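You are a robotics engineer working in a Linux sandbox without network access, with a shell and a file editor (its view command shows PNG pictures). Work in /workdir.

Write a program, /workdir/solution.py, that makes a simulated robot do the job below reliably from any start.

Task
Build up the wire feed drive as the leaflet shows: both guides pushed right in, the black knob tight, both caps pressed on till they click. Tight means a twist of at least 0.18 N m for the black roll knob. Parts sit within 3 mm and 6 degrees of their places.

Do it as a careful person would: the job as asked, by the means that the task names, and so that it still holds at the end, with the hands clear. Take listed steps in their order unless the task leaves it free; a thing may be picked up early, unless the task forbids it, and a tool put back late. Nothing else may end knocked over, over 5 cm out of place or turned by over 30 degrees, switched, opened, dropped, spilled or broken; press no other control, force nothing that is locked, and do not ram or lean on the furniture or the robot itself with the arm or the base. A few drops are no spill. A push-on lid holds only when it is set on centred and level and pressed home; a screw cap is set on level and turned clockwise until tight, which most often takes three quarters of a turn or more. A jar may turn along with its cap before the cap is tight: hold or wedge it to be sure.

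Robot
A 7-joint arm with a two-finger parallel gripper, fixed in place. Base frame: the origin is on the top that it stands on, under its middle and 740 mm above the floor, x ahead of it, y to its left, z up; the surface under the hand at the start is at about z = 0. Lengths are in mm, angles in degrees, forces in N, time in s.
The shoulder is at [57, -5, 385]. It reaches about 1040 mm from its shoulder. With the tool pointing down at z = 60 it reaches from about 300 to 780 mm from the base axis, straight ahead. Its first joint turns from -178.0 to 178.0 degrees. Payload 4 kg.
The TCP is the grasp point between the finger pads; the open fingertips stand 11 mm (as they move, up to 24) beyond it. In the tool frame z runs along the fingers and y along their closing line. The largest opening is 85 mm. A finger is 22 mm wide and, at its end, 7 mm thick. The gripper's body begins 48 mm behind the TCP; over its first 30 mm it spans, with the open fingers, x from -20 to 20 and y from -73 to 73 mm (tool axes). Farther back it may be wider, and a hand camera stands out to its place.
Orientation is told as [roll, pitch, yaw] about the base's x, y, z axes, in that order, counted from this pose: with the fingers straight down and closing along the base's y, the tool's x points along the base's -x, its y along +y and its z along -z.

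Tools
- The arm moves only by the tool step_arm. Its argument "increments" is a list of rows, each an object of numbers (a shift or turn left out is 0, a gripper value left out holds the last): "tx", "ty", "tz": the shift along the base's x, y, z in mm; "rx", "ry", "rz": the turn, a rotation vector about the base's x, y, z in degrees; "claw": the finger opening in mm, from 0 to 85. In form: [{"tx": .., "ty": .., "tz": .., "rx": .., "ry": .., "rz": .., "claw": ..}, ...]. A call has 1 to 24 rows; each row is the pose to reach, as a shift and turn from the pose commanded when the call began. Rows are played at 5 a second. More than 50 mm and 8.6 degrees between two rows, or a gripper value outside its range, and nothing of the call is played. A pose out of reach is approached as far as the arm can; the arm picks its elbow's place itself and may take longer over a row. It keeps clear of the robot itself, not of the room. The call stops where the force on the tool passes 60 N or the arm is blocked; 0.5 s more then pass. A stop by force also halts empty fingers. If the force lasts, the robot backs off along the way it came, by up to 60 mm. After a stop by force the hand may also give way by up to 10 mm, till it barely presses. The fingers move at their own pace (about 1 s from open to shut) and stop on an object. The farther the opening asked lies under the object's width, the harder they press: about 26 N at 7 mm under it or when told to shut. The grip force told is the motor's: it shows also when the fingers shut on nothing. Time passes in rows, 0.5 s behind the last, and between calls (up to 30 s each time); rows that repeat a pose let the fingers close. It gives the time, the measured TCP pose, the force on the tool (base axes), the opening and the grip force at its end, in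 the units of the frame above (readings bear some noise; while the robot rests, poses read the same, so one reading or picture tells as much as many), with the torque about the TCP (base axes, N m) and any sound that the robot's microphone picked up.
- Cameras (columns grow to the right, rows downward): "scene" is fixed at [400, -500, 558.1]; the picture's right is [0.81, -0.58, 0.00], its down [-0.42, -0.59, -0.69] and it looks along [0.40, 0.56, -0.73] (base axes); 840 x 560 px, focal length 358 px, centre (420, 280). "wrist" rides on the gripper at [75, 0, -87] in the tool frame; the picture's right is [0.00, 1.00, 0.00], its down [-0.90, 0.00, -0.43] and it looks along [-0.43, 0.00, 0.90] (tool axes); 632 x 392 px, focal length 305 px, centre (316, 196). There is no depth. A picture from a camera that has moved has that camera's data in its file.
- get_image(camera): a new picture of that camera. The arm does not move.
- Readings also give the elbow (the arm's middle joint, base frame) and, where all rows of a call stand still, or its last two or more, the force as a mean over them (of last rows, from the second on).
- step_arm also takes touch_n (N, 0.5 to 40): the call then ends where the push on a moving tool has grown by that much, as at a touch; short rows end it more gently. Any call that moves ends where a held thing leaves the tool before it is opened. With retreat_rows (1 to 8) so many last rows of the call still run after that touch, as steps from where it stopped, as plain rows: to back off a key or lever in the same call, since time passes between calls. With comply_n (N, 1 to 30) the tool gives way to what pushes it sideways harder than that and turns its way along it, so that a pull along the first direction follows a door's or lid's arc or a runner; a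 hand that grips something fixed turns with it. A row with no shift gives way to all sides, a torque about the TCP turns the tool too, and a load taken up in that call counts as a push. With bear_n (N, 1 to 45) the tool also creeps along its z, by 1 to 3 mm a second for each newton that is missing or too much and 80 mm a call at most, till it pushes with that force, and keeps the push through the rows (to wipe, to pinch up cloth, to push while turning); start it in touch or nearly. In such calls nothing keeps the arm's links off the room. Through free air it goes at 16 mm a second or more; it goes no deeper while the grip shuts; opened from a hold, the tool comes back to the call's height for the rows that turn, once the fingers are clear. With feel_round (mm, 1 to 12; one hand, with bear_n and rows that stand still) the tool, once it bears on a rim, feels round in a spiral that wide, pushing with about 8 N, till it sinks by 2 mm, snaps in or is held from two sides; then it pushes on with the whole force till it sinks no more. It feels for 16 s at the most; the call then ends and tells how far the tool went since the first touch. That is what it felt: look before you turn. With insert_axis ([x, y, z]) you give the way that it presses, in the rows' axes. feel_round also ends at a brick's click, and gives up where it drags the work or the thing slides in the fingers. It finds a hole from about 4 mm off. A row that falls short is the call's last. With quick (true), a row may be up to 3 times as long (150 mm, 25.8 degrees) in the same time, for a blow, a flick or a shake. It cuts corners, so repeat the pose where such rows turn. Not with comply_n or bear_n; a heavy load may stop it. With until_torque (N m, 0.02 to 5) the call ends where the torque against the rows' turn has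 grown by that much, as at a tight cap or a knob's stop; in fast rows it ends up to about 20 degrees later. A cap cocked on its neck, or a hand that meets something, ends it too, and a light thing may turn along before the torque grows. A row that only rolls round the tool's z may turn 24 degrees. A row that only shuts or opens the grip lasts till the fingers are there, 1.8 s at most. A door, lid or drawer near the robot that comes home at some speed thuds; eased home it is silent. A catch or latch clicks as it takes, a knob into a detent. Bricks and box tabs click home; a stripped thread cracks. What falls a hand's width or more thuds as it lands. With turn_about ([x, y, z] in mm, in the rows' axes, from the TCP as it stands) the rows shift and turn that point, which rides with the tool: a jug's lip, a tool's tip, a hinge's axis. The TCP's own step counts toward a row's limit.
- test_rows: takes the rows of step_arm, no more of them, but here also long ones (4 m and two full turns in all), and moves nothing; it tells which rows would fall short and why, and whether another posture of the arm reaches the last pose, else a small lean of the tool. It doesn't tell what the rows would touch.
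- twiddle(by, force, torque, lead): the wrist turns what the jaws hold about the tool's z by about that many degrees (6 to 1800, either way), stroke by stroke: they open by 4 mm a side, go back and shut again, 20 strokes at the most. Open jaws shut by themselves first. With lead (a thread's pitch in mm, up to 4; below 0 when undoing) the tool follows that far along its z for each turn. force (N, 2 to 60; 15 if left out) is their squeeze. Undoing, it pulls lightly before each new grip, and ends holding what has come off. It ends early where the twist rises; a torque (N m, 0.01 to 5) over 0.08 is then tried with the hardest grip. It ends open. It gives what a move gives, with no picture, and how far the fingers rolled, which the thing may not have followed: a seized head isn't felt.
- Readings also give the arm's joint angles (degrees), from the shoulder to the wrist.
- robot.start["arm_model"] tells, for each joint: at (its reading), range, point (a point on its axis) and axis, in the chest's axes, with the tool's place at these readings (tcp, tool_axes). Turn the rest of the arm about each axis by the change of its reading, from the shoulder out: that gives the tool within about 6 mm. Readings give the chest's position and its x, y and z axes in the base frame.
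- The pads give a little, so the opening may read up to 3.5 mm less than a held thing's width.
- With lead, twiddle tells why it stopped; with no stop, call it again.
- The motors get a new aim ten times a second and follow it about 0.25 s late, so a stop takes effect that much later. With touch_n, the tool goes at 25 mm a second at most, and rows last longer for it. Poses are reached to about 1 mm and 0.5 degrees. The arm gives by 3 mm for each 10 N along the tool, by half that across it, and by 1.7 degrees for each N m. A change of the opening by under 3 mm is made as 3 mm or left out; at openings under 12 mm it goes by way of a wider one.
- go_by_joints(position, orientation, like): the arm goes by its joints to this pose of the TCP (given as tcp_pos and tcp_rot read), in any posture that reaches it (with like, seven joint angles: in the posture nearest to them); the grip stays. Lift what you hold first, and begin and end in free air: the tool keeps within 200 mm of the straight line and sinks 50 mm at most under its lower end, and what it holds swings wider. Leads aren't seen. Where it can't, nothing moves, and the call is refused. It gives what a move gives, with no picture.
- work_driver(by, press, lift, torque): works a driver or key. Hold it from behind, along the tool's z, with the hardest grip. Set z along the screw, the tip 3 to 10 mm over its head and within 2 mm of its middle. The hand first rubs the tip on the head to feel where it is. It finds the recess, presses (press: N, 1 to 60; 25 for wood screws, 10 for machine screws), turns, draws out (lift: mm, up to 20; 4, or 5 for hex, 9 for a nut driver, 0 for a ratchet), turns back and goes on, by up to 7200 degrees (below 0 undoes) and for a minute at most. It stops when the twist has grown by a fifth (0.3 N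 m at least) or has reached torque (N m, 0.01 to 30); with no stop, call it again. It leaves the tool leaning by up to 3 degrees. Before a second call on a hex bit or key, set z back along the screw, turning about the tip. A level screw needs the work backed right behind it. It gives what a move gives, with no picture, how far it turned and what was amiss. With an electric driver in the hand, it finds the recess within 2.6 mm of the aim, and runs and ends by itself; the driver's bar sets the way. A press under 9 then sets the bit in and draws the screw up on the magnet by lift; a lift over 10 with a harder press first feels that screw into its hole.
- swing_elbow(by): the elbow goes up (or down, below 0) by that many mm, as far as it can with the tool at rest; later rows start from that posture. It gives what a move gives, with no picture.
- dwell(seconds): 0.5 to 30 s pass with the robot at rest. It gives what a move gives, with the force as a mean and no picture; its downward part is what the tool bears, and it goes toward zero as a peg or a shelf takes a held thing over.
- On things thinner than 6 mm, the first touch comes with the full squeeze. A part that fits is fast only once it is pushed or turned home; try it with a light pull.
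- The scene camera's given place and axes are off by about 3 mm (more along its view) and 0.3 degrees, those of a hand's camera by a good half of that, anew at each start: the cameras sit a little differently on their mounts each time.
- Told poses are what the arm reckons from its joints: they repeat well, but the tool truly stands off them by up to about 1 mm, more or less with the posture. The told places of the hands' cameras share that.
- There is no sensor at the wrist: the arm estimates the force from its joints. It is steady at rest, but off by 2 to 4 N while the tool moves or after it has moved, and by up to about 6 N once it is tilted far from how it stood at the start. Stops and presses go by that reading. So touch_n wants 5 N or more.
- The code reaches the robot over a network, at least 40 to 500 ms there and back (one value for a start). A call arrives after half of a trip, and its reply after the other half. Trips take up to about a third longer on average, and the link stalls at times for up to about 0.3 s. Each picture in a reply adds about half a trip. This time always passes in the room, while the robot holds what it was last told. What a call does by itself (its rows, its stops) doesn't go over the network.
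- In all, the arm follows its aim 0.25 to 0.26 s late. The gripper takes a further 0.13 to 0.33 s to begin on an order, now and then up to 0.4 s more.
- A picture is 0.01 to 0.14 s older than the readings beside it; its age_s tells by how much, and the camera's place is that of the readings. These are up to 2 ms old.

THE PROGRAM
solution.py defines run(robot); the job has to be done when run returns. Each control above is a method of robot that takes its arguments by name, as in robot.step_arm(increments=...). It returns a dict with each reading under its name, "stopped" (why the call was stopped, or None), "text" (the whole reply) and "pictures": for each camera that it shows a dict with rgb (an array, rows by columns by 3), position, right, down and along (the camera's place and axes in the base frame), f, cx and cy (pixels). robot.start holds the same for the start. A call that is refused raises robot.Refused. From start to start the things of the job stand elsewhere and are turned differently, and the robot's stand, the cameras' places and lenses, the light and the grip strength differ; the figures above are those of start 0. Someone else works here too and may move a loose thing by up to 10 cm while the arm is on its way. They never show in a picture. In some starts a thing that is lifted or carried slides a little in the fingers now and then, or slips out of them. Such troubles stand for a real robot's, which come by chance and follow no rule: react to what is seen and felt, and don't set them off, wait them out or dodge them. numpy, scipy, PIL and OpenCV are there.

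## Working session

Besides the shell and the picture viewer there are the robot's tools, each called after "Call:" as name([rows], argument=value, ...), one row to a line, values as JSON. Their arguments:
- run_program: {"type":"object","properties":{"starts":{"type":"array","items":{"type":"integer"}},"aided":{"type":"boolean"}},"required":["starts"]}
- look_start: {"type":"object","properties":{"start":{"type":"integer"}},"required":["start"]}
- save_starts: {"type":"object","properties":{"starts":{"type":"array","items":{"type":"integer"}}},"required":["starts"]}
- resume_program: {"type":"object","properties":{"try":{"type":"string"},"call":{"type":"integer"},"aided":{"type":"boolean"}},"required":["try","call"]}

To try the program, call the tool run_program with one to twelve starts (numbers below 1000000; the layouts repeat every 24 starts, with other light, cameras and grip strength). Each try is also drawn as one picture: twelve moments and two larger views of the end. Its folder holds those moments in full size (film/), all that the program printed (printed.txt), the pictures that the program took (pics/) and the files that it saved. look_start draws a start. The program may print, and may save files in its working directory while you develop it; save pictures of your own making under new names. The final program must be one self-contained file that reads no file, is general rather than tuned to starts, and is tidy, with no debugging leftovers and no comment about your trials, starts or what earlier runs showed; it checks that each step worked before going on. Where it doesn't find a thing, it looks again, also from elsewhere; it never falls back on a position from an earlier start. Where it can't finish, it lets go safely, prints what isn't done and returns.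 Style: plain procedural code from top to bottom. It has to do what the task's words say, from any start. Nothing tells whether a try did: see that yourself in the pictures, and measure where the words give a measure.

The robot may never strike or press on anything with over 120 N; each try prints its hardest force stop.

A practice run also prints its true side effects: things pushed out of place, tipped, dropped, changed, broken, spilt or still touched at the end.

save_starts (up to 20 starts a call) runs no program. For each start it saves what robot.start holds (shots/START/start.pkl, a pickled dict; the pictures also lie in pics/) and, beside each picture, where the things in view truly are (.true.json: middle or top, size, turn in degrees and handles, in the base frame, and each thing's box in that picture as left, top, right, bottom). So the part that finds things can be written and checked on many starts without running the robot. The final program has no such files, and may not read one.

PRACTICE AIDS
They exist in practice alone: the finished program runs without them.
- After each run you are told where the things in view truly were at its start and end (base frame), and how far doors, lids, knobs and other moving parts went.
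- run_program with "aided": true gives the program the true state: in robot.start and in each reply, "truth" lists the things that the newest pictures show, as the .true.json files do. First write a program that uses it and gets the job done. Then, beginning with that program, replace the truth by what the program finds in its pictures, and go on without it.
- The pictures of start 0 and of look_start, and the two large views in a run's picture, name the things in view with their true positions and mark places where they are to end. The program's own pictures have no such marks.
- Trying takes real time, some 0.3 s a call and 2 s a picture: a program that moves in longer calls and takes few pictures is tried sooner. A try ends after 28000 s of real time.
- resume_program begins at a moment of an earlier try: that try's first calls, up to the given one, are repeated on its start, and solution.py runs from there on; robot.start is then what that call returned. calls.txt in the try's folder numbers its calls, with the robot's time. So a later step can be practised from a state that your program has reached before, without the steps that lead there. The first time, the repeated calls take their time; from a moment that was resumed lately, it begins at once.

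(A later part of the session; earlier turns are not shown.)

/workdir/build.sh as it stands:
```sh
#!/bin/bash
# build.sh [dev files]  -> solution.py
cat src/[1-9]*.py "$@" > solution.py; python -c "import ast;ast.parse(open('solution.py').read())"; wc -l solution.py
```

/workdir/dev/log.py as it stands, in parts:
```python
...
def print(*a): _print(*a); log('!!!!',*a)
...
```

Call:
run_program(starts=[103,104,105,106,107,108,109,110,111,112,113,114])

```text
start 103: the program ran to its end; ended at 935 s after 409 calls; force stops 0; side effects: none; picture: runs/046_start103/film.png
truly, at the start (base frame, mm): square-bored drive roll middle [785.0, 280.0, 6.0], turned 7.0 degrees; pressure arm middle [684.0, 437.0, 20.0], turned -121.0 degrees; pressure roller middle [438.0, 169.0, 6.0], turned -120.0 degrees; blue inlet guide middle [437.0, 6.0, 18.0], turned 135.0 degrees; brass outlet guide middle [397.0, 51.0, 18.0], turned -45.0 degrees; orange-knobbed tensioner middle [550.0, 319.0, 10.0], turned -158.0 degrees; black roll knob middle [542.0, 228.0, 12.0], turned 81.0 degrees; red pivot cap middle [449.0, 231.0, 8.0], turned 124.0 degrees; yellow axle cap middle [349.0, 174.0, 8.0], turned 58.0 degrees
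truly, at the end (base frame, mm): square-bored drive roll middle [562.0, 174.0, 78.0], turned -135.0 degrees; pressure arm middle [588.0, 136.0, 82.0], turned -135.0 degrees; pressure roller middle [588.0, 149.0, 78.0], turned 0.0 degrees; blue inlet guide middle [609.0, 192.0, 78.0], turned 142.0 degrees; brass outlet guide middle [544.0, 127.0, 78.0], turned 135.0 degrees; orange-knobbed tensioner middle [541.0, 93.0, 94.0], turned -135.0 degrees; black roll knob middle [562.0, 174.0, 96.0], turned 155.0 degrees; red pivot cap middle [638.0, 175.0, 95.0], turned 119.0 degrees; yellow axle cap middle [588.0, 148.0, 93.0], turned 43.0 degrees; feed drive leaflet middle [653.0, -28.0, 133.0], turned -127.0 degrees; red tray middle [269.0, -85.0, 12.0], turned -135.0 degrees; cream swirl ring middle [173.0, -46.0, 8.0], turned -135.0 degrees
pressure roller: it slipped out of the fingers
pressure roller: it slipped out of the fingers
pressure roller: it slipped out of the fingers
pressure roller: it slipped out of the fingers
The wire feed drive is built up.

start 104: the program ran to its end; ended at 725 s after 293 calls; force stops 0; side effects: none; picture: runs/046_start104/film.png
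truly, at the start (base frame, mm): square-bored drive roll middle [187.0, 606.0, 6.0], turned 92.0 degrees; pressure arm middle [59.0, 402.0, 20.0], turned 9.0 degrees; pressure roller middle [350.0, 287.0, 6.0], turned -144.0 degrees; blue inlet guide middle [305.0, 213.0, 18.0], turned -180.0 degrees; brass outlet guide middle [245.0, 217.0, 18.0], turned 0.0 degrees; orange-knobbed tensioner middle [304.0, 599.0, 10.0], turned 51.0 degrees; black roll knob middle [144.0, 473.0, 12.0], turned -63.0 degrees; red pivot cap middle [360.0, 396.0, 8.0], turned -150.0 degrees; yellow axle cap middle [136.0, 291.0, 8.0], turned -122.0 degrees; feed drive leaflet middle [501.0, 405.0, 133.0], turned -89.0 degrees
truly, at the end (base frame, mm): square-bored drive roll middle [274.0, 420.0, 78.0], turned -90.0 degrees; pressure arm middle [319.0, 412.0, 82.0], turned -90.0 degrees; pressure roller middle [311.0, 420.0, 78.0], turned -40.0 degrees; blue inlet guide middle [295.0, 466.0, 78.0], turned -75.0 degrees; brass outlet guide middle [295.0, 374.0, 78.0], turned 1.0 degrees; orange-knobbed tensioner middle [316.0, 348.0, 94.0], turned -90.0 degrees; black roll knob middle [275.0, 420.0, 96.0], turned -17.0 degrees; red pivot cap middle [327.0, 475.0, 95.0], turned 120.0 degrees; yellow axle cap middle [310.0, 420.0, 93.0], turned -137.0 degrees; feed drive leaflet middle [501.0, 405.0, 133.0], turned -89.0 degrees; red tray middle [250.0, 30.0, 12.0], turned -90.0 degrees; cream swirl ring middle [155.0, -10.0, 8.0], turned -90.0 degrees
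The wire feed drive is built up.

start 105: the program ran to its end; ended at 1326 s after 489 calls; force stops 0; side effects: none; picture: runs/046_start105/film.png
truly, at the start (base frame, mm): square-bored drive roll middle [209.0, 338.0, 6.0], turned 164.0 degrees; pressure arm middle [275.0, 589.0, 20.0], turned -89.0 degrees; pressure roller middle [407.0, 321.0, 6.0], turned -60.0 degrees; blue inlet guide middle [355.0, 263.0, 18.0], turned -180.0 degrees; brass outlet guide middle [295.0, 267.0, 18.0], turned 0.0 degrees; orange-knobbed tensioner middle [390.0, 724.0, 10.0], turned 130.0 degrees; black roll knob middle [146.0, 466.0, 12.0], turned -55.0 degrees; red pivot cap middle [253.0, 461.0, 8.0], turned -49.0 degrees; yellow axle cap middle [248.0, 396.0, 8.0], turned 144.0 degrees; torch leaflet middle [544.0, -70.0, 133.0], turned -90.0 degrees; red tray middle [300.0, 80.0, 12.0], turned -90.0 degrees; feed drive leaflet middle [566.0, 465.0, 133.0], turned -91.0 degrees; light switch rocker middle [686.0, 550.0, 453.0], turned to 7.0 degrees (shut -7.0, open 7.0)
truly, at the end (base frame, mm): square-bored drive roll middle [324.0, 470.0, 78.0], turned -90.0 degrees; pressure arm middle [369.0, 462.0, 82.0], turned -90.0 degrees; pressure roller middle [360.0, 470.0, 78.0], turned -135.0 degrees; blue inlet guide middle [345.0, 516.0, 78.0], turned -68.0 degrees; brass outlet guide middle [345.0, 424.0, 78.0], turned 0.0 degrees; orange-knobbed tensioner middle [366.0, 398.0, 94.0], turned -90.0 degrees; black roll knob middle [325.0, 470.0, 96.0], turned 15.0 degrees; red pivot cap middle [377.0, 525.0, 95.0], turned -33.0 degrees; yellow axle cap middle [360.0, 470.0, 93.0], turned 114.0 degrees; feed drive leaflet middle [566.0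, 465.0, 133.0], turned -91.0 degrees; red tray middle [300.0, 80.0, 12.0], turned -90.0 degrees; light switch rocker middle [686.0, 550.0, 453.0], turned to 7.0 degrees (shut -7.0, open 7.0); cream swirl ring middle [205.0, 40.0, 8.0], turned -90.0 degrees
truly, parts that move: light switch rocker turns from -7 (shut) to 7 (open) degrees: 7 at the start, 7 to 7 on the way, 7 at the end
drive roll: it slipped out of the fingers
pressure arm: it has shifted in the fingers
tensioner: it slipped out of the fingers
tensioner: it slipped out of the fingers
The wire feed drive is built up.

start 106: the program ran to its end; ended at 808 s after 323 calls; force stops 0; side effects: none; picture: runs/046_start106/film.png
truly, at the start (base frame, mm): square-bored drive roll middle [287.0, 705.0, 6.0], turned 62.0 degrees; pressure arm middle [183.0, 647.0, 20.0], turned -92.0 degrees; pressure roller middle [95.0, 299.0, 6.0], turned -68.0 degrees; blue inlet guide middle [305.0, 313.0, 18.0], turned -180.0 degrees; brass outlet guide middle [245.0, 317.0, 18.0], turned 0.0 degrees; orange-knobbed tensioner middle [378.0, 846.0, 10.0], turned -81.0 degrees; black roll knob middle [149.0, 517.0, 12.0], turned 15.0 degrees; red pivot cap middle [54.0, 517.0, 8.0], turned -1.0 degrees; yellow axle cap middle [82.0, 433.0, 8.0], turned -175.0 degrees
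truly, at the end (base frame, mm): square-bored drive roll middle [275.0, 520.0, 78.0], turned 90.0 degrees; pressure arm middle [319.0, 512.0, 82.0], turned -90.0 degrees; pressure roller middle [311.0, 520.0, 78.0], turned -98.0 degrees; blue inlet guide middle [295.0, 566.0, 78.0], turned -89.0 degrees; brass outlet guide middle [295.0, 474.0, 78.0], turned 1.0 degrees; orange-knobbed tensioner middle [316.0, 448.0, 94.0], turned -90.0 degrees; black roll knob middle [274.0, 520.0, 96.0], turned -47.0 degrees; red pivot cap middle [327.0, 575.0, 95.0], turned -16.0 degrees; yellow axle cap middle [311.0, 520.0, 93.0], turned 155.0 degrees; feed drive leaflet middle [523.0, 520.0, 133.0], turned -90.0 degrees; red tray middle [250.0, 130.0, 12.0], turned -90.0 degrees; cream swirl ring middle [155.0, 90.0, 8.0], turned -90.0 degrees
The wire feed drive is built up.

start 107: the program ran to its end; ended at 854 s after 311 calls; force stops 0; side effects: none; picture: runs/046_start107/film.png
truly, at the start (base frame, mm): square-bored drive roll middle [169.0, 672.0, 6.0], turned -5.0 degrees; pressure arm middle [214.0, 408.0, 20.0], turned -168.0 degrees; pressure roller middle [343.0, 564.0, 6.0], turned 143.0 degrees; blue inlet guide middle [355.0, 163.0, 18.0], turned -180.0 degrees; brass outlet guide middle [295.0, 167.0, 18.0], turned 0.0 degrees; orange-knobbed tensioner middle [65.0, 503.0, 10.0], turned 175.0 degrees; black roll knob middle [124.0, 314.0, 12.0], turned 104.0 degrees; red pivot cap middle [225.0, 261.0, 8.0], turned -29.0 degrees; yellow axle cap middle [193.0, 302.0, 8.0], turned -166.0 degrees
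truly, at the end (base frame, mm): square-bored drive roll middle [325.0, 370.0, 78.0], turned 180.0 degrees; pressure arm middle [369.0, 362.0, 82.0], turned -90.0 degrees; pressure roller middle [361.0, 370.0, 78.0], turned 143.0 degrees; blue inlet guide middle [345.0, 416.0, 78.0], turned -122.0 degrees; brass outlet guide middle [345.0, 324.0, 78.0], turned 0.0 degrees; orange-knobbed tensioner middle [367.0, 298.0, 94.0], turned -90.0 degrees; black roll knob middle [324.0, 370.0, 96.0], turned 145.0 degrees; red pivot cap middle [377.0, 425.0, 95.0], turned -43.0 degrees; yellow axle cap middle [360.0, 370.0, 93.0], turned 180.0 degrees; feed drive leaflet middle [518.0, 356.0, 133.0], turned -99.0 degrees; red tray middle [300.0, -20.0, 12.0], turned -90.0 degrees; cream swirl ring middle [205.0, -60.0, 8.0], turned -90.0 degrees
The wire feed drive is built up.

start 108: the program ran to its end; ended at 752 s after 284 calls; force stops 0; side effects: none; picture: runs/046_start108/film.png
truly, at the start (base frame, mm): square-bored drive roll middle [373.0, 623.0, 6.0], turned 33.0 degrees; pressure arm middle [276.0, 517.0, 20.0], turned 0.0 degrees; pressure roller middle [191.0, 372.0, 6.0], turned 59.0 degrees; blue inlet guide middle [355.0, 163.0, 18.0], turned -180.0 degrees; brass outlet guide middle [295.0, 167.0, 18.0], turned 0.0 degrees; orange-knobbed tensioner middle [200.0, 647.0, 10.0], turned 151.0 degrees; black roll knob middle [139.0, 301.0, 12.0], turned 99.0 degrees; red pivot cap middle [243.0, 356.0, 8.0], turned 139.0 degrees; yellow axle cap middle [219.0, 182.0, 8.0], turned 50.0 degrees
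truly, at the end (base frame, mm): square-bored drive roll middle [324.0, 370.0, 78.0], turned 180.0 degrees; pressure arm middle [369.0, 362.0, 82.0], turned -90.0 degrees; pressure roller middle [360.0, 370.0, 78.0], turned 45.0 degrees; blue inlet guide middle [345.0, 416.0, 78.0], turned -95.0 degrees; brass outlet guide middle [345.0, 324.0, 78.0], turned 180.0 degrees; orange-knobbed tensioner middle [367.0, 298.0, 94.0], turned -90.0 degrees; black roll knob middle [324.0, 370.0, 96.0], turned 173.0 degrees; red pivot cap middle [377.0, 425.0, 95.0], turned 140.0 degrees; yellow axle cap middle [360.0, 370.0, 93.0], turned 65.0 degrees; feed drive leaflet middle [556.0, 402.0, 133.0], turned -92.0 degrees; red tray middle [300.0, -20.0, 12.0], turned -90.0 degrees
The wire feed drive is built up.

start 109: the program ran to its end; ended at 1079 s after 325 calls; force stops 0; side effects: none; picture: runs/046_start109/film.png
truly, at the start (base frame, mm): square-bored drive roll middle [270.0, 530.0, 6.0], turned -166.0 degrees; pressure arm middle [189.0, 629.0, 20.0], turned 10.0 degrees; pressure roller middle [399.0, 153.0, 6.0], turned -162.0 degrees; blue inlet guide middle [355.0, 213.0, 18.0], turned -180.0 degrees; brass outlet guide middle [295.0, 217.0, 18.0], turned 0.0 degrees; orange-knobbed tensioner middle [375.0, 655.0, 10.0], turned 5.0 degrees; black roll knob middle [204.0, 543.0, 12.0], turned -37.0 degrees; red pivot cap middle [279.0, 413.0, 8.0], turned -123.0 degrees; yellow axle cap middle [254.0, 296.0, 8.0], turned -166.0 degrees; feed drive leaflet middle [537.0, 543.0, 133.0], turned -91.0 degrees
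truly, at the end (base frame, mm): square-bored drive roll middle [324.0, 420.0, 78.0], turned 90.0 degrees; pressure arm middle [369.0, 412.0, 82.0], turned -90.0 degrees; pressure roller middle [360.0, 420.0, 78.0], turned -102.0 degrees; blue inlet guide middle [345.0, 466.0, 78.0], turned -152.0 degrees; brass outlet guide middle [345.0, 374.0, 78.0], turned 0.0 degrees; orange-knobbed tensioner middle [366.0, 348.0, 94.0], turned -90.0 degrees; black roll knob middle [324.0, 420.0, 96.0], turned -87.0 degrees; red pivot cap middle [377.0, 475.0, 95.0], turned -77.0 degrees; yellow axle cap middle [360.0, 420.0, 93.0], turned -167.0 degrees; feed drive leaflet middle [537.0, 543.0, 133.0], turned -91.0 degrees; red tray middle [300.0, 30.0, 12.0], turned -90.0 degrees
tensioner: it slipped out of the fingers
tensioner: it slipped out of the fingers
The wire feed drive is built up.

start 110: the program ran to its end; ended at 817 s after 296 calls; force stops 0; side effects: none; picture: runs/046_start110/film.png
truly, at the start (base frame, mm): square-bored drive roll middle [537.0, -62.0, 6.0], turned 172.0 degrees; pressure arm middle [634.0, 230.0, 20.0], turned 117.0 degrees; pressure roller middle [479.0, -134.0, 6.0], turned -22.0 degrees; blue inlet guide middle [331.0, -171.0, 18.0], turned 135.0 degrees; brass outlet guide middle [291.0, -126.0, 18.0], turned -45.0 degrees; orange-knobbed tensioner middle [332.0, 160.0, 10.0], turned 97.0 degrees; black roll knob middle [451.0, 94.0, 12.0], turned -1.0 degrees; red pivot cap middle [269.0, 18.0, 8.0], turned 61.0 degrees; yellow axle cap middle [354.0, 39.0, 8.0], turned -55.0 degrees; red tray middle [163.0, -262.0, 12.0], turned -135.0 degrees; torch leaflet middle [229.0, -540.0, 133.0], turned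 -135.0 degrees; feed drive leaflet middle [632.0, -180.0, 133.0], turned -135.0 degrees; light switch rocker middle [768.0, -202.0, 453.0], turned to 7.0 degrees (shut -7.0, open 7.0); cream swirl ring middle [67.0, -223.0, 8.0], turned -135.0 degrees
truly, at the end (base frame, mm): square-bored drive roll middle [456.0, -3.0, 78.0], turned -135.0 degrees; pressure arm middle [481.0, -41.0, 82.0], turned -135.0 degrees; pressure roller middle [481.0, -29.0, 78.0], turned -6.0 degrees; blue inlet guide middle [503.0, 15.0, 78.0], turned -129.0 degrees; brass outlet guide middle [438.0, -50.0, 78.0], turned 135.0 degrees; orange-knobbed tensioner middle [434.0, -84.0, 94.0], turned -135.0 degrees; black roll knob middle [456.0, -3.0, 96.0], turned -170.0 degrees; red pivot cap middle [532.0, -2.0, 95.0], turned -74.0 degrees; yellow axle cap middle [481.0, -28.0, 93.0], turned -70.0 degrees; feed drive leaflet middle [632.0, -180.0, 133.0], turned -135.0 degrees; red tray middle [163.0, -262.0, 12.0], turned -135.0 degrees; light switch rocker middle [768.0, -202.0, 453.0], turned to 7.0 degrees (shut -7.0, open 7.0); cream swirl ring middle [67.0, -223.0, 8.0], turned -135.0 degrees
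truly, parts that move: light switch rocker turns from -7 (shut) to 7 (open) degrees: 7 at the start, 7 to 7 on the way, 7 at the end
The wire feed drive is built up.

start 111: the program ran to its end; ended at 950 s after 332 calls; force stops 0; side effects: none; picture: runs/046_start111/film.png
truly, at the start (base frame, mm): square-bored drive roll middle [511.0, -430.0, 6.0], turned 94.0 degrees; pressure arm middle [391.0, -112.0, 20.0], turned -20.0 degrees; pressure roller middle [280.0, -394.0, 6.0], turned -140.0 degrees; blue inlet guide middle [213.0, -355.0, 18.0], turned 90.0 degrees; brass outlet guide middle [217.0, -295.0, 18.0], turned -90.0 degrees; orange-knobbed tensioner middle [664.0, -336.0, 10.0], turned 115.0 degrees; black roll knob middle [417.0, -231.0, 12.0], turned -119.0 degrees; red pivot cap middle [332.0, -187.0, 8.0], turned -127.0 degrees; yellow axle cap middle [256.0, -241.0, 8.0], turned -85.0 degrees; feed drive leaflet middle [420.0, -574.0, 133.0], turned 180.0 degrees; light switch rocker middle [500.0, -686.0, 453.0], turned to 7.0 degrees (shut -7.0, open 7.0); red tray middle [30.0, -300.0, 12.0], turned 180.0 degrees
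truly, at the end (base frame, mm): square-bored drive roll middle [420.0, -325.0, 78.0], turned 0.0 degrees; pressure arm middle [412.0, -370.0, 82.0], turned -180.0 degrees; pressure roller middle [420.0, -361.0, 78.0], turned -36.0 degrees; blue inlet guide middle [466.0, -345.0, 78.0], turned -89.0 degrees; brass outlet guide middle [374.0, -345.0, 78.0], turned -90.0 degrees; orange-knobbed tensioner middle [348.0, -367.0, 94.0], turned 180.0 degrees; black roll knob middle [420.0, -325.0, 96.0], turned 100.0 degrees; red pivot cap middle [475.0, -377.0, 95.0], turned -148.0 degrees; yellow axle cap middle [420.0, -361.0, 93.0], turned -84.0 degrees; feed drive leaflet middle [420.0, -574.0, 133.0], turned 180.0 degrees; red tray middle [30.0, -300.0, 12.0], turned 180.0 degrees; light switch rocker middle [500.0, -686.0, 453.0], turned to 7.0 degrees (shut -7.0, open 7.0); cream swirl ring middle [-10.0, -205.0, 8.0], turned -180.0 degrees
truly, parts that move: light switch rocker turns from -7 (shut) to 7 (open) degrees: 7 at the start, 7 to 7 on the way, 7 at the end
black knob: it slipped out of the fingers
blue guide: it slipped out of the fingers
The wire feed drive is built up.

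start 112: the program ran to its end; ended at 1070 s after 353 calls; force stops 0; side effects: none; picture: runs/046_start112/film.png
truly, at the start (base frame, mm): square-bored drive roll middle [249.0, 341.0, 6.0], turned 39.0 degrees; pressure arm middle [210.0, 577.0, 20.0], turned 2.0 degrees; pressure roller middle [96.0, 347.0, 6.0], turned -85.0 degrees; blue inlet guide middle [355.0, 213.0, 18.0], turned -180.0 degrees; brass outlet guide middle [295.0, 217.0, 18.0], turned 0.0 degrees; orange-knobbed tensioner middle [383.0, 686.0, 10.0], turned -36.0 degrees; black roll knob middle [269.0, 413.0, 12.0], turned -32.0 degrees; red pivot cap middle [210.0, 259.0, 8.0], turned 167.0 degrees; yellow axle cap middle [121.0, 289.0, 8.0], turned -28.0 degrees; red tray middle [300.0, 30.0, 12.0], turned -90.0 degrees; feed drive leaflet middle [558.0, 456.0, 133.0], turned -90.0 degrees; torch leaflet middle [544.0, -120.0, 133.0], turned -90.0 degrees; cream swirl ring middle [205.0, -10.0, 8.0], turned -90.0 degrees; copper torch nozzle middle [205.0, -75.0, 13.0], turned -90.0 degrees
truly, at the end (base frame, mm): square-bored drive roll middle [324.0, 420.0, 78.0], turned 90.0 degrees; pressure arm middle [369.0, 411.0, 82.0], turned -90.0 degrees; pressure roller middle [361.0, 420.0, 78.0], turned 82.0 degrees; blue inlet guide middle [345.0, 466.0, 78.0], turned -87.0 degrees; brass outlet guide middle [345.0, 374.0, 78.0], turned 0.0 degrees; orange-knobbed tensioner middle [366.0, 348.0, 94.0], turned -90.0 degrees; black roll knob middle [324.0, 420.0, 96.0], turned -36.0 degrees; red pivot cap middle [377.0, 475.0, 95.0], turned -178.0 degrees; yellow axle cap middle [360.0, 420.0, 93.0], turned -148.0 degrees; feed drive leaflet middle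 [558.0, 456.0, 133.0], turned -90.0 degrees; red tray middle [300.0, 30.0, 12.0], turned -90.0 degrees; cream swirl ring middle [205.0, -10.0, 8.0], turned -90.0 degrees
The wire feed drive is built up.

start 113: the program ran to its end; ended at 957 s after 301 calls; force stops 0; side effects: none; picture: runs/046_start113/film.png
truly, at the start (base frame, mm): square-bored drive roll middle [191.0, 415.0, 6.0], turned -19.0 degrees; pressure arm middle [156.0, 706.0, 20.0], turned -25.0 degrees; pressure roller middle [347.0, 313.0, 6.0], turned -89.0 degrees; blue inlet guide middle [305.0, 263.0, 18.0], turned -180.0 degrees; brass outlet guide middle [245.0, 267.0, 18.0], turned 0.0 degrees; orange-knobbed tensioner middle [15.0, 496.0, 10.0], turned 158.0 degrees; black roll knob middle [173.0, 510.0, 12.0], turned -95.0 degrees; red pivot cap middle [149.0, 251.0, 8.0], turned 116.0 degrees; yellow axle cap middle [184.0, 346.0, 8.0], turned 144.0 degrees; feed drive leaflet middle [503.0, 433.0, 133.0], turned -93.0 degrees; red tray middle [250.0, 80.0, 12.0], turned -90.0 degrees; cream swirl ring middle [155.0, 40.0, 8.0], turned -90.0 degrees
truly, at the end (base frame, mm): square-bored drive roll middle [274.0, 470.0, 78.0], turned -90.0 degrees; pressure arm middle [319.0, 462.0, 82.0], turned -90.0 degrees; pressure roller middle [310.0, 471.0, 78.0], turned 31.0 degrees; blue inlet guide middle [295.0, 516.0, 78.0], turned -109.0 degrees; brass outlet guide middle [295.0, 424.0, 78.0], turned 0.0 degrees; orange-knobbed tensioner middle [316.0, 398.0, 94.0], turned -90.0 degrees; black roll knob middle [274.0, 470.0, 96.0], turned -59.0 degrees; red pivot cap middle [327.0, 525.0, 95.0], turned -154.0 degrees; yellow axle cap middle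 [310.0, 470.0, 93.0], turned 144.0 degrees; feed drive leaflet middle [503.0, 433.0, 133.0], turned -93.0 degrees; red tray middle [250.0, 80.0, 12.0], turned -90.0 degrees; cream swirl ring middle [155.0, 40.0, 8.0], turned -90.0 degrees
The wire feed drive is built up.

start 114: the program ran to its end; ended at 687 s after 276 calls; force stops 0; side effects: none; picture: runs/046_start114/film.png
truly, at the start (base frame, mm): square-bored drive roll middle [76.0, 497.0, 6.0], turned -76.0 degrees; pressure arm middle [119.0, 672.0, 20.0], turned 0.0 degrees; pressure roller middle [208.0, 531.0, 6.0], turned 102.0 degrees; blue inlet guide middle [305.0, 213.0, 18.0], turned -180.0 degrees; brass outlet guide middle [245.0, 217.0, 18.0], turned 0.0 degrees; orange-knobbed tensioner middle [177.0, 373.0, 10.0], turned -49.0 degrees; black roll knob middle [60.0, 553.0, 12.0], turned 172.0 degrees; red pivot cap middle [76.0, 374.0, 8.0], turned -133.0 degrees; yellow axle cap middle [182.0, 230.0, 8.0], turned 141.0 degrees; feed drive leaflet middle [462.0, 496.0, 133.0], turned -82.0 degrees
truly, at the end (base frame, mm): square-bored drive roll middle [274.0, 420.0, 78.0], turned 90.0 degrees; pressure arm middle [319.0, 412.0, 82.0], turned -90.0 degrees; pressure roller middle [310.0, 420.0, 78.0], turned 103.0 degrees; blue inlet guide middle [295.0, 466.0, 78.0], turned -119.0 degrees; brass outlet guide middle [295.0, 374.0, 78.0], turned 0.0 degrees; orange-knobbed tensioner middle [316.0, 348.0, 94.0], turned -90.0 degrees; black roll knob middle [274.0, 420.0, 96.0], turned -160.0 degrees; red pivot cap middle [327.0, 475.0, 95.0], turned -148.0 degrees; yellow axle cap middle [310.0, 420.0, 93.0], turned 156.0 degrees; feed drive leaflet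 middle [462.0, 496.0, 133.0], turned -82.0 degrees; red tray middle [250.0, 30.0, 12.0], turned -90.0 degrees; cream swirl ring middle [155.0, -10.0, 8.0], turned -90.0 degrees
The wire feed drive is built up.
```

```bash
cd /workdir; for d in runs/046_start*; do echo "$(basename $d) snaps=$(grep -c ' snap' $d/log.txt) $(grep 'twiddle' $d/log.txt | awk '{printf "%s/%s ", $2,$3}') | $(grep twiddle $d/log.txt | tail -1 | cut -c1-110)"; done; grep -h "SIGHTED .* guide" runs/046_*/log.txt | awk '{print $(NF-2)}' | sort -n | sed -n '1p;$p'; grep -h '!!!!' runs/04[246]_*/log.txt | sed 's/.*: //' | sort | uniq -c
```

```text
046_start103 snaps=2 1030.0/6 1030.0/6 96.0/3 1.0/2  |     twiddle 1.0 2 [0.0, 0.13, 0.08] the twist at the wrist rose to the torque asked for
046_start104 snaps=2 1030.0/6 1030.0/6 96.0/4 2.0/2  |     twiddle 2.0 2 [0.23, -0.12, 0.06] the twist at the wrist rose to the torque asked for
046_start105 snaps=2 1030.0/6 1030.0/6 90.0/3 717.0/7  |     twiddle 717.0 7 [0.0, 0.03, 0.34] the twist at the wrist rose to the torque asked for
046_start106 snaps=2 1030.0/6 1030.0/6 97.0/4 1.0/2  |     twiddle 1.0 2 [-0.13, -0.04, 0.0] the twist at the wrist rose to the torque asked for
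046_start107 snaps=2 1030.0/6 1030.0/6 185.0/6 614.0/8  |     twiddle 614.0 8 [0.08, 0.25, -0.09] None
046_start108 snaps=2 1030.0/6 1030.0/6 97.0/3 21.0/2  |     twiddle 21.0 2 [0.28, -0.2, -0.06] the twist at the wrist rose to the torque asked for
046_start109 snaps=2 1030.0/6 1030.0/6 594.0/7 677.0/6 683.0/9  |     twiddle 683.0 9 [0.14, 0.12, 0.09] the twist at the wrist rose to the torque asked for
046_start110 snaps=2 1030.0/6 1030.0/6 97.0/3 1.0/2  |     twiddle 1.0 2 [-0.27, -0.18, 0.22] the twist at the wrist rose to the torque asked for
046_start111 snaps=2 1030.0/6 1030.0/6 707.0/9 7.0/2  |     twiddle 7.0 2 [-0.11, -0.12, 0.03] the twist at the wrist rose to the torque asked for
046_start112 snaps=2 1030.0/6 1030.0/6 97.0/4 497.0/10  |     twiddle 497.0 10 [0.04, -0.08, -0.04] the twist at the wrist rose to the torque asked for
046_start113 snaps=2 1030.0/6 1030.0/6 371.0/10 739.0/7 45.0/2  |     twiddle 45.0 2 [0.14, -0.12, -0.01] the twist at the wrist rose to the torque asked for
046_start114 snaps=2 1030.0/6 1030.0/6 97.0/3 1.0/2  |     twiddle 1.0 2 [-0.53, 0.36, -0.04] the twist at the wrist rose to the torque asked for
-0.7
0.8
     34 !!!! The wire feed drive is built up.
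      1 black knob, blue guide, brass guide, pressure arm, red cap, pressure roller, yellow cap, tensioner.
      3 it has shifted in the fingers
     12 it is nowhere to be seen
     26 it slipped out of the fingers
      1 yellow cap, tensioner.
```

```bash
cd /workdir; ./build.sh; awk 'length>125{print FILENAME": "FNR": "length}' solution.py; python -m pyflakes solution.py 2>&1 | head; grep -n "open(\|pickle\|truth\|print(\|import " solution.py; grep -n -i "start[0-9 ]\|trial\|earlier\|debug\|todo" solution.py | grep "#\|\"\"\"" ; python - <<'E'
import ast,re
s=open('/workdir/solution.py').read(); t=ast.parse(s)
names=[n.name for n in t.body if isinstance(n,ast.FunctionDef)]+[x.id for n in t.body if isinstance(n,ast.Assign) for tt in n.targets for x in ast.walk(tt) if isinstance(x,ast.Name)]+[a.asname or a.name for n in t.body if isinstance(n,(ast.Import,ast.ImportFrom)) for a in n.names]
print([n for n in names if len(re.findall(r'\b'+n+r'\b',s))<2])
E
```

```text
1548 solution.py
python3.13: No module named pyflakes
6:from functools import lru_cache, partial
7:from itertools import chain, islice, product
8:from types import SimpleNamespace
10:import cv2
11:import numpy as np
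12:from numpy.linalg import inv, norm
13:from scipy import ndimage
14:from scipy.optimize import least_squares
15:from scipy.spatial.transform import Rotation
1074:def in_the_open(name, pose):
1095:            print(f"On the way to a view: {trouble}")
1152:        targets = [middle_of(name, found.pose) for found in unclaimed(name, fits) if in_the_open(name, found.pose)]
1155:            yield from [(merit(found), found.pose) for found in fits if in_the_open(name, found.pose)][:4]
1166:            fits += [examine(views, name, pose, 4) for _, pose in rough if in_the_open(name, pose)]
1526:            print(f"{title}: {trouble}")
1548:    print(f"Not done: {', '.join(left)}." if left else "The wire feed drive is built up.")
941:# A place that two looks fit goes to the earlier, more telling one.
['run']
```

```bash
cd /workdir; for s in 107 109 113 105 111 112; do echo == $s; grep twiddle runs/046_start$s/log.txt | tail -n +3 | cut -c1-200; done; grep -n -i "twiddle" runs/046_start107/calls.txt | cut -c1-400; grep -h twiddle runs/04[246]_*/log.txt | sed 's/.*\] //' | sort | uniq -c
```

```text
== 107
    twiddle 185.0 6 [-0.03, 0.13, -0.06] the twist at the wrist rose to the torque asked for
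    twiddle 614.0 8 [0.08, 0.25, -0.09] None
== 109
    twiddle 594.0 7 [0.0, 0.15, 0.02] None
    twiddle 677.0 6 [0.03, 0.11, 0.01] the twist at the wrist rose to the torque asked for
    twiddle 683.0 9 [0.14, 0.12, 0.09] the twist at the wrist rose to the torque asked for
== 113
    twiddle 371.0 10 [-0.06, -0.19, 0.03] the twist at the wrist rose to the torque asked for
    twiddle 739.0 7 [0.11, -0.17, 0.05] None
    twiddle 45.0 2 [0.14, -0.12, -0.01] the twist at the wrist rose to the torque asked for
== 105
    twiddle 90.0 3 [0.04, -0.16, 0.2] the twist at the wrist rose to the torque asked for
    twiddle 717.0 7 [0.0, 0.03, 0.34] the twist at the wrist rose to the torque asked for
== 111
    twiddle 707.0 9 [-0.14, -0.15, -0.07] the twist at the wrist rose to the torque asked for
    twiddle 7.0 2 [-0.11, -0.12, 0.03] the twist at the wrist rose to the torque asked for
== 112
    twiddle 97.0 4 [0.03, -0.06, -0.09] the twist at the wrist rose to the torque asked for
    twiddle 497.0 10 [0.04, -0.08, -0.04] the twist at the wrist rose to the torque asked for
61:61 204.4 s twiddle
67:67 293.6 s twiddle
73:73 353.1 s twiddle
78:78 435.5 s twiddle
     77 None
      1 it turns too hard, or the strokes slip, at about 0.38 N m
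     67 the twist at the wrist rose to the torque asked for
```

```bash
cd /workdir; for d in runs/04[246]_start*; do echo -n "$(grep -c 'twiddle.*\(torque asked\|too hard\)' $d/log.txt) "; done; echo; cp solution.py final_candidate.py; md5sum solution.py; python -c "import ast;ast.parse(open('solution.py').read())" && tail -32 solution.py
```

```text
2 2 2 2 2 1 2 2 2 2 2 2 2 2 2 2 2 2 2 2 2 0 2 2 2 2 2 2 1 2 2 2 2 2 2 2 
d1534205db70a063df6c0de55610847c  solution.py

def carry_out(title, step, *arguments):
    """Does one step of the job, beginning it anew after a mishap; tells whether it is done."""
    patience = 6
    while patience > 0:
        try:
            step(*arguments)
            return True
        except (RuntimeError, job.robot.Refused) as trouble:
            print(f"{title}: {trouble}")
            patience -= 0.4 if "slipped" in str(trouble) else 1
    return False


def run(robot):
    job.robot, job.arm_model, job.chest = robot, robot.start["arm_model"], robot.start["chest position"]
    job.housing, job.leaflets, job.survey, job.parts, job.placed = None, [], [], {}, []
    job.lost, job.tried, job.failed_grips = {}, [], []
    job.held, job.clicked, job.arm_turn = None, False, 0.0
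    job.offset, job.correction, job.mat = np.eye(4), np.eye(4), np.array([4.8, 4.97, 4.65])
    note(robot.start)
    job.aim = job.tool
    job.camera = inv(job.tool) @ camera_pose(robot.start["pictures"]["wrist"])
    left = list(SEATS)
    if carry_out("housing", find_housing) and carry_out("survey", survey):
        for name in SEATS:
            if carry_out(name, mount, name):
                left.remove(name)
            elif name not in job.placed:
                break
    carry_out("hand", clear_hand)
    print(f"Not done: {', '.join(left)}." if left else "The wire feed drive is built up.")
```

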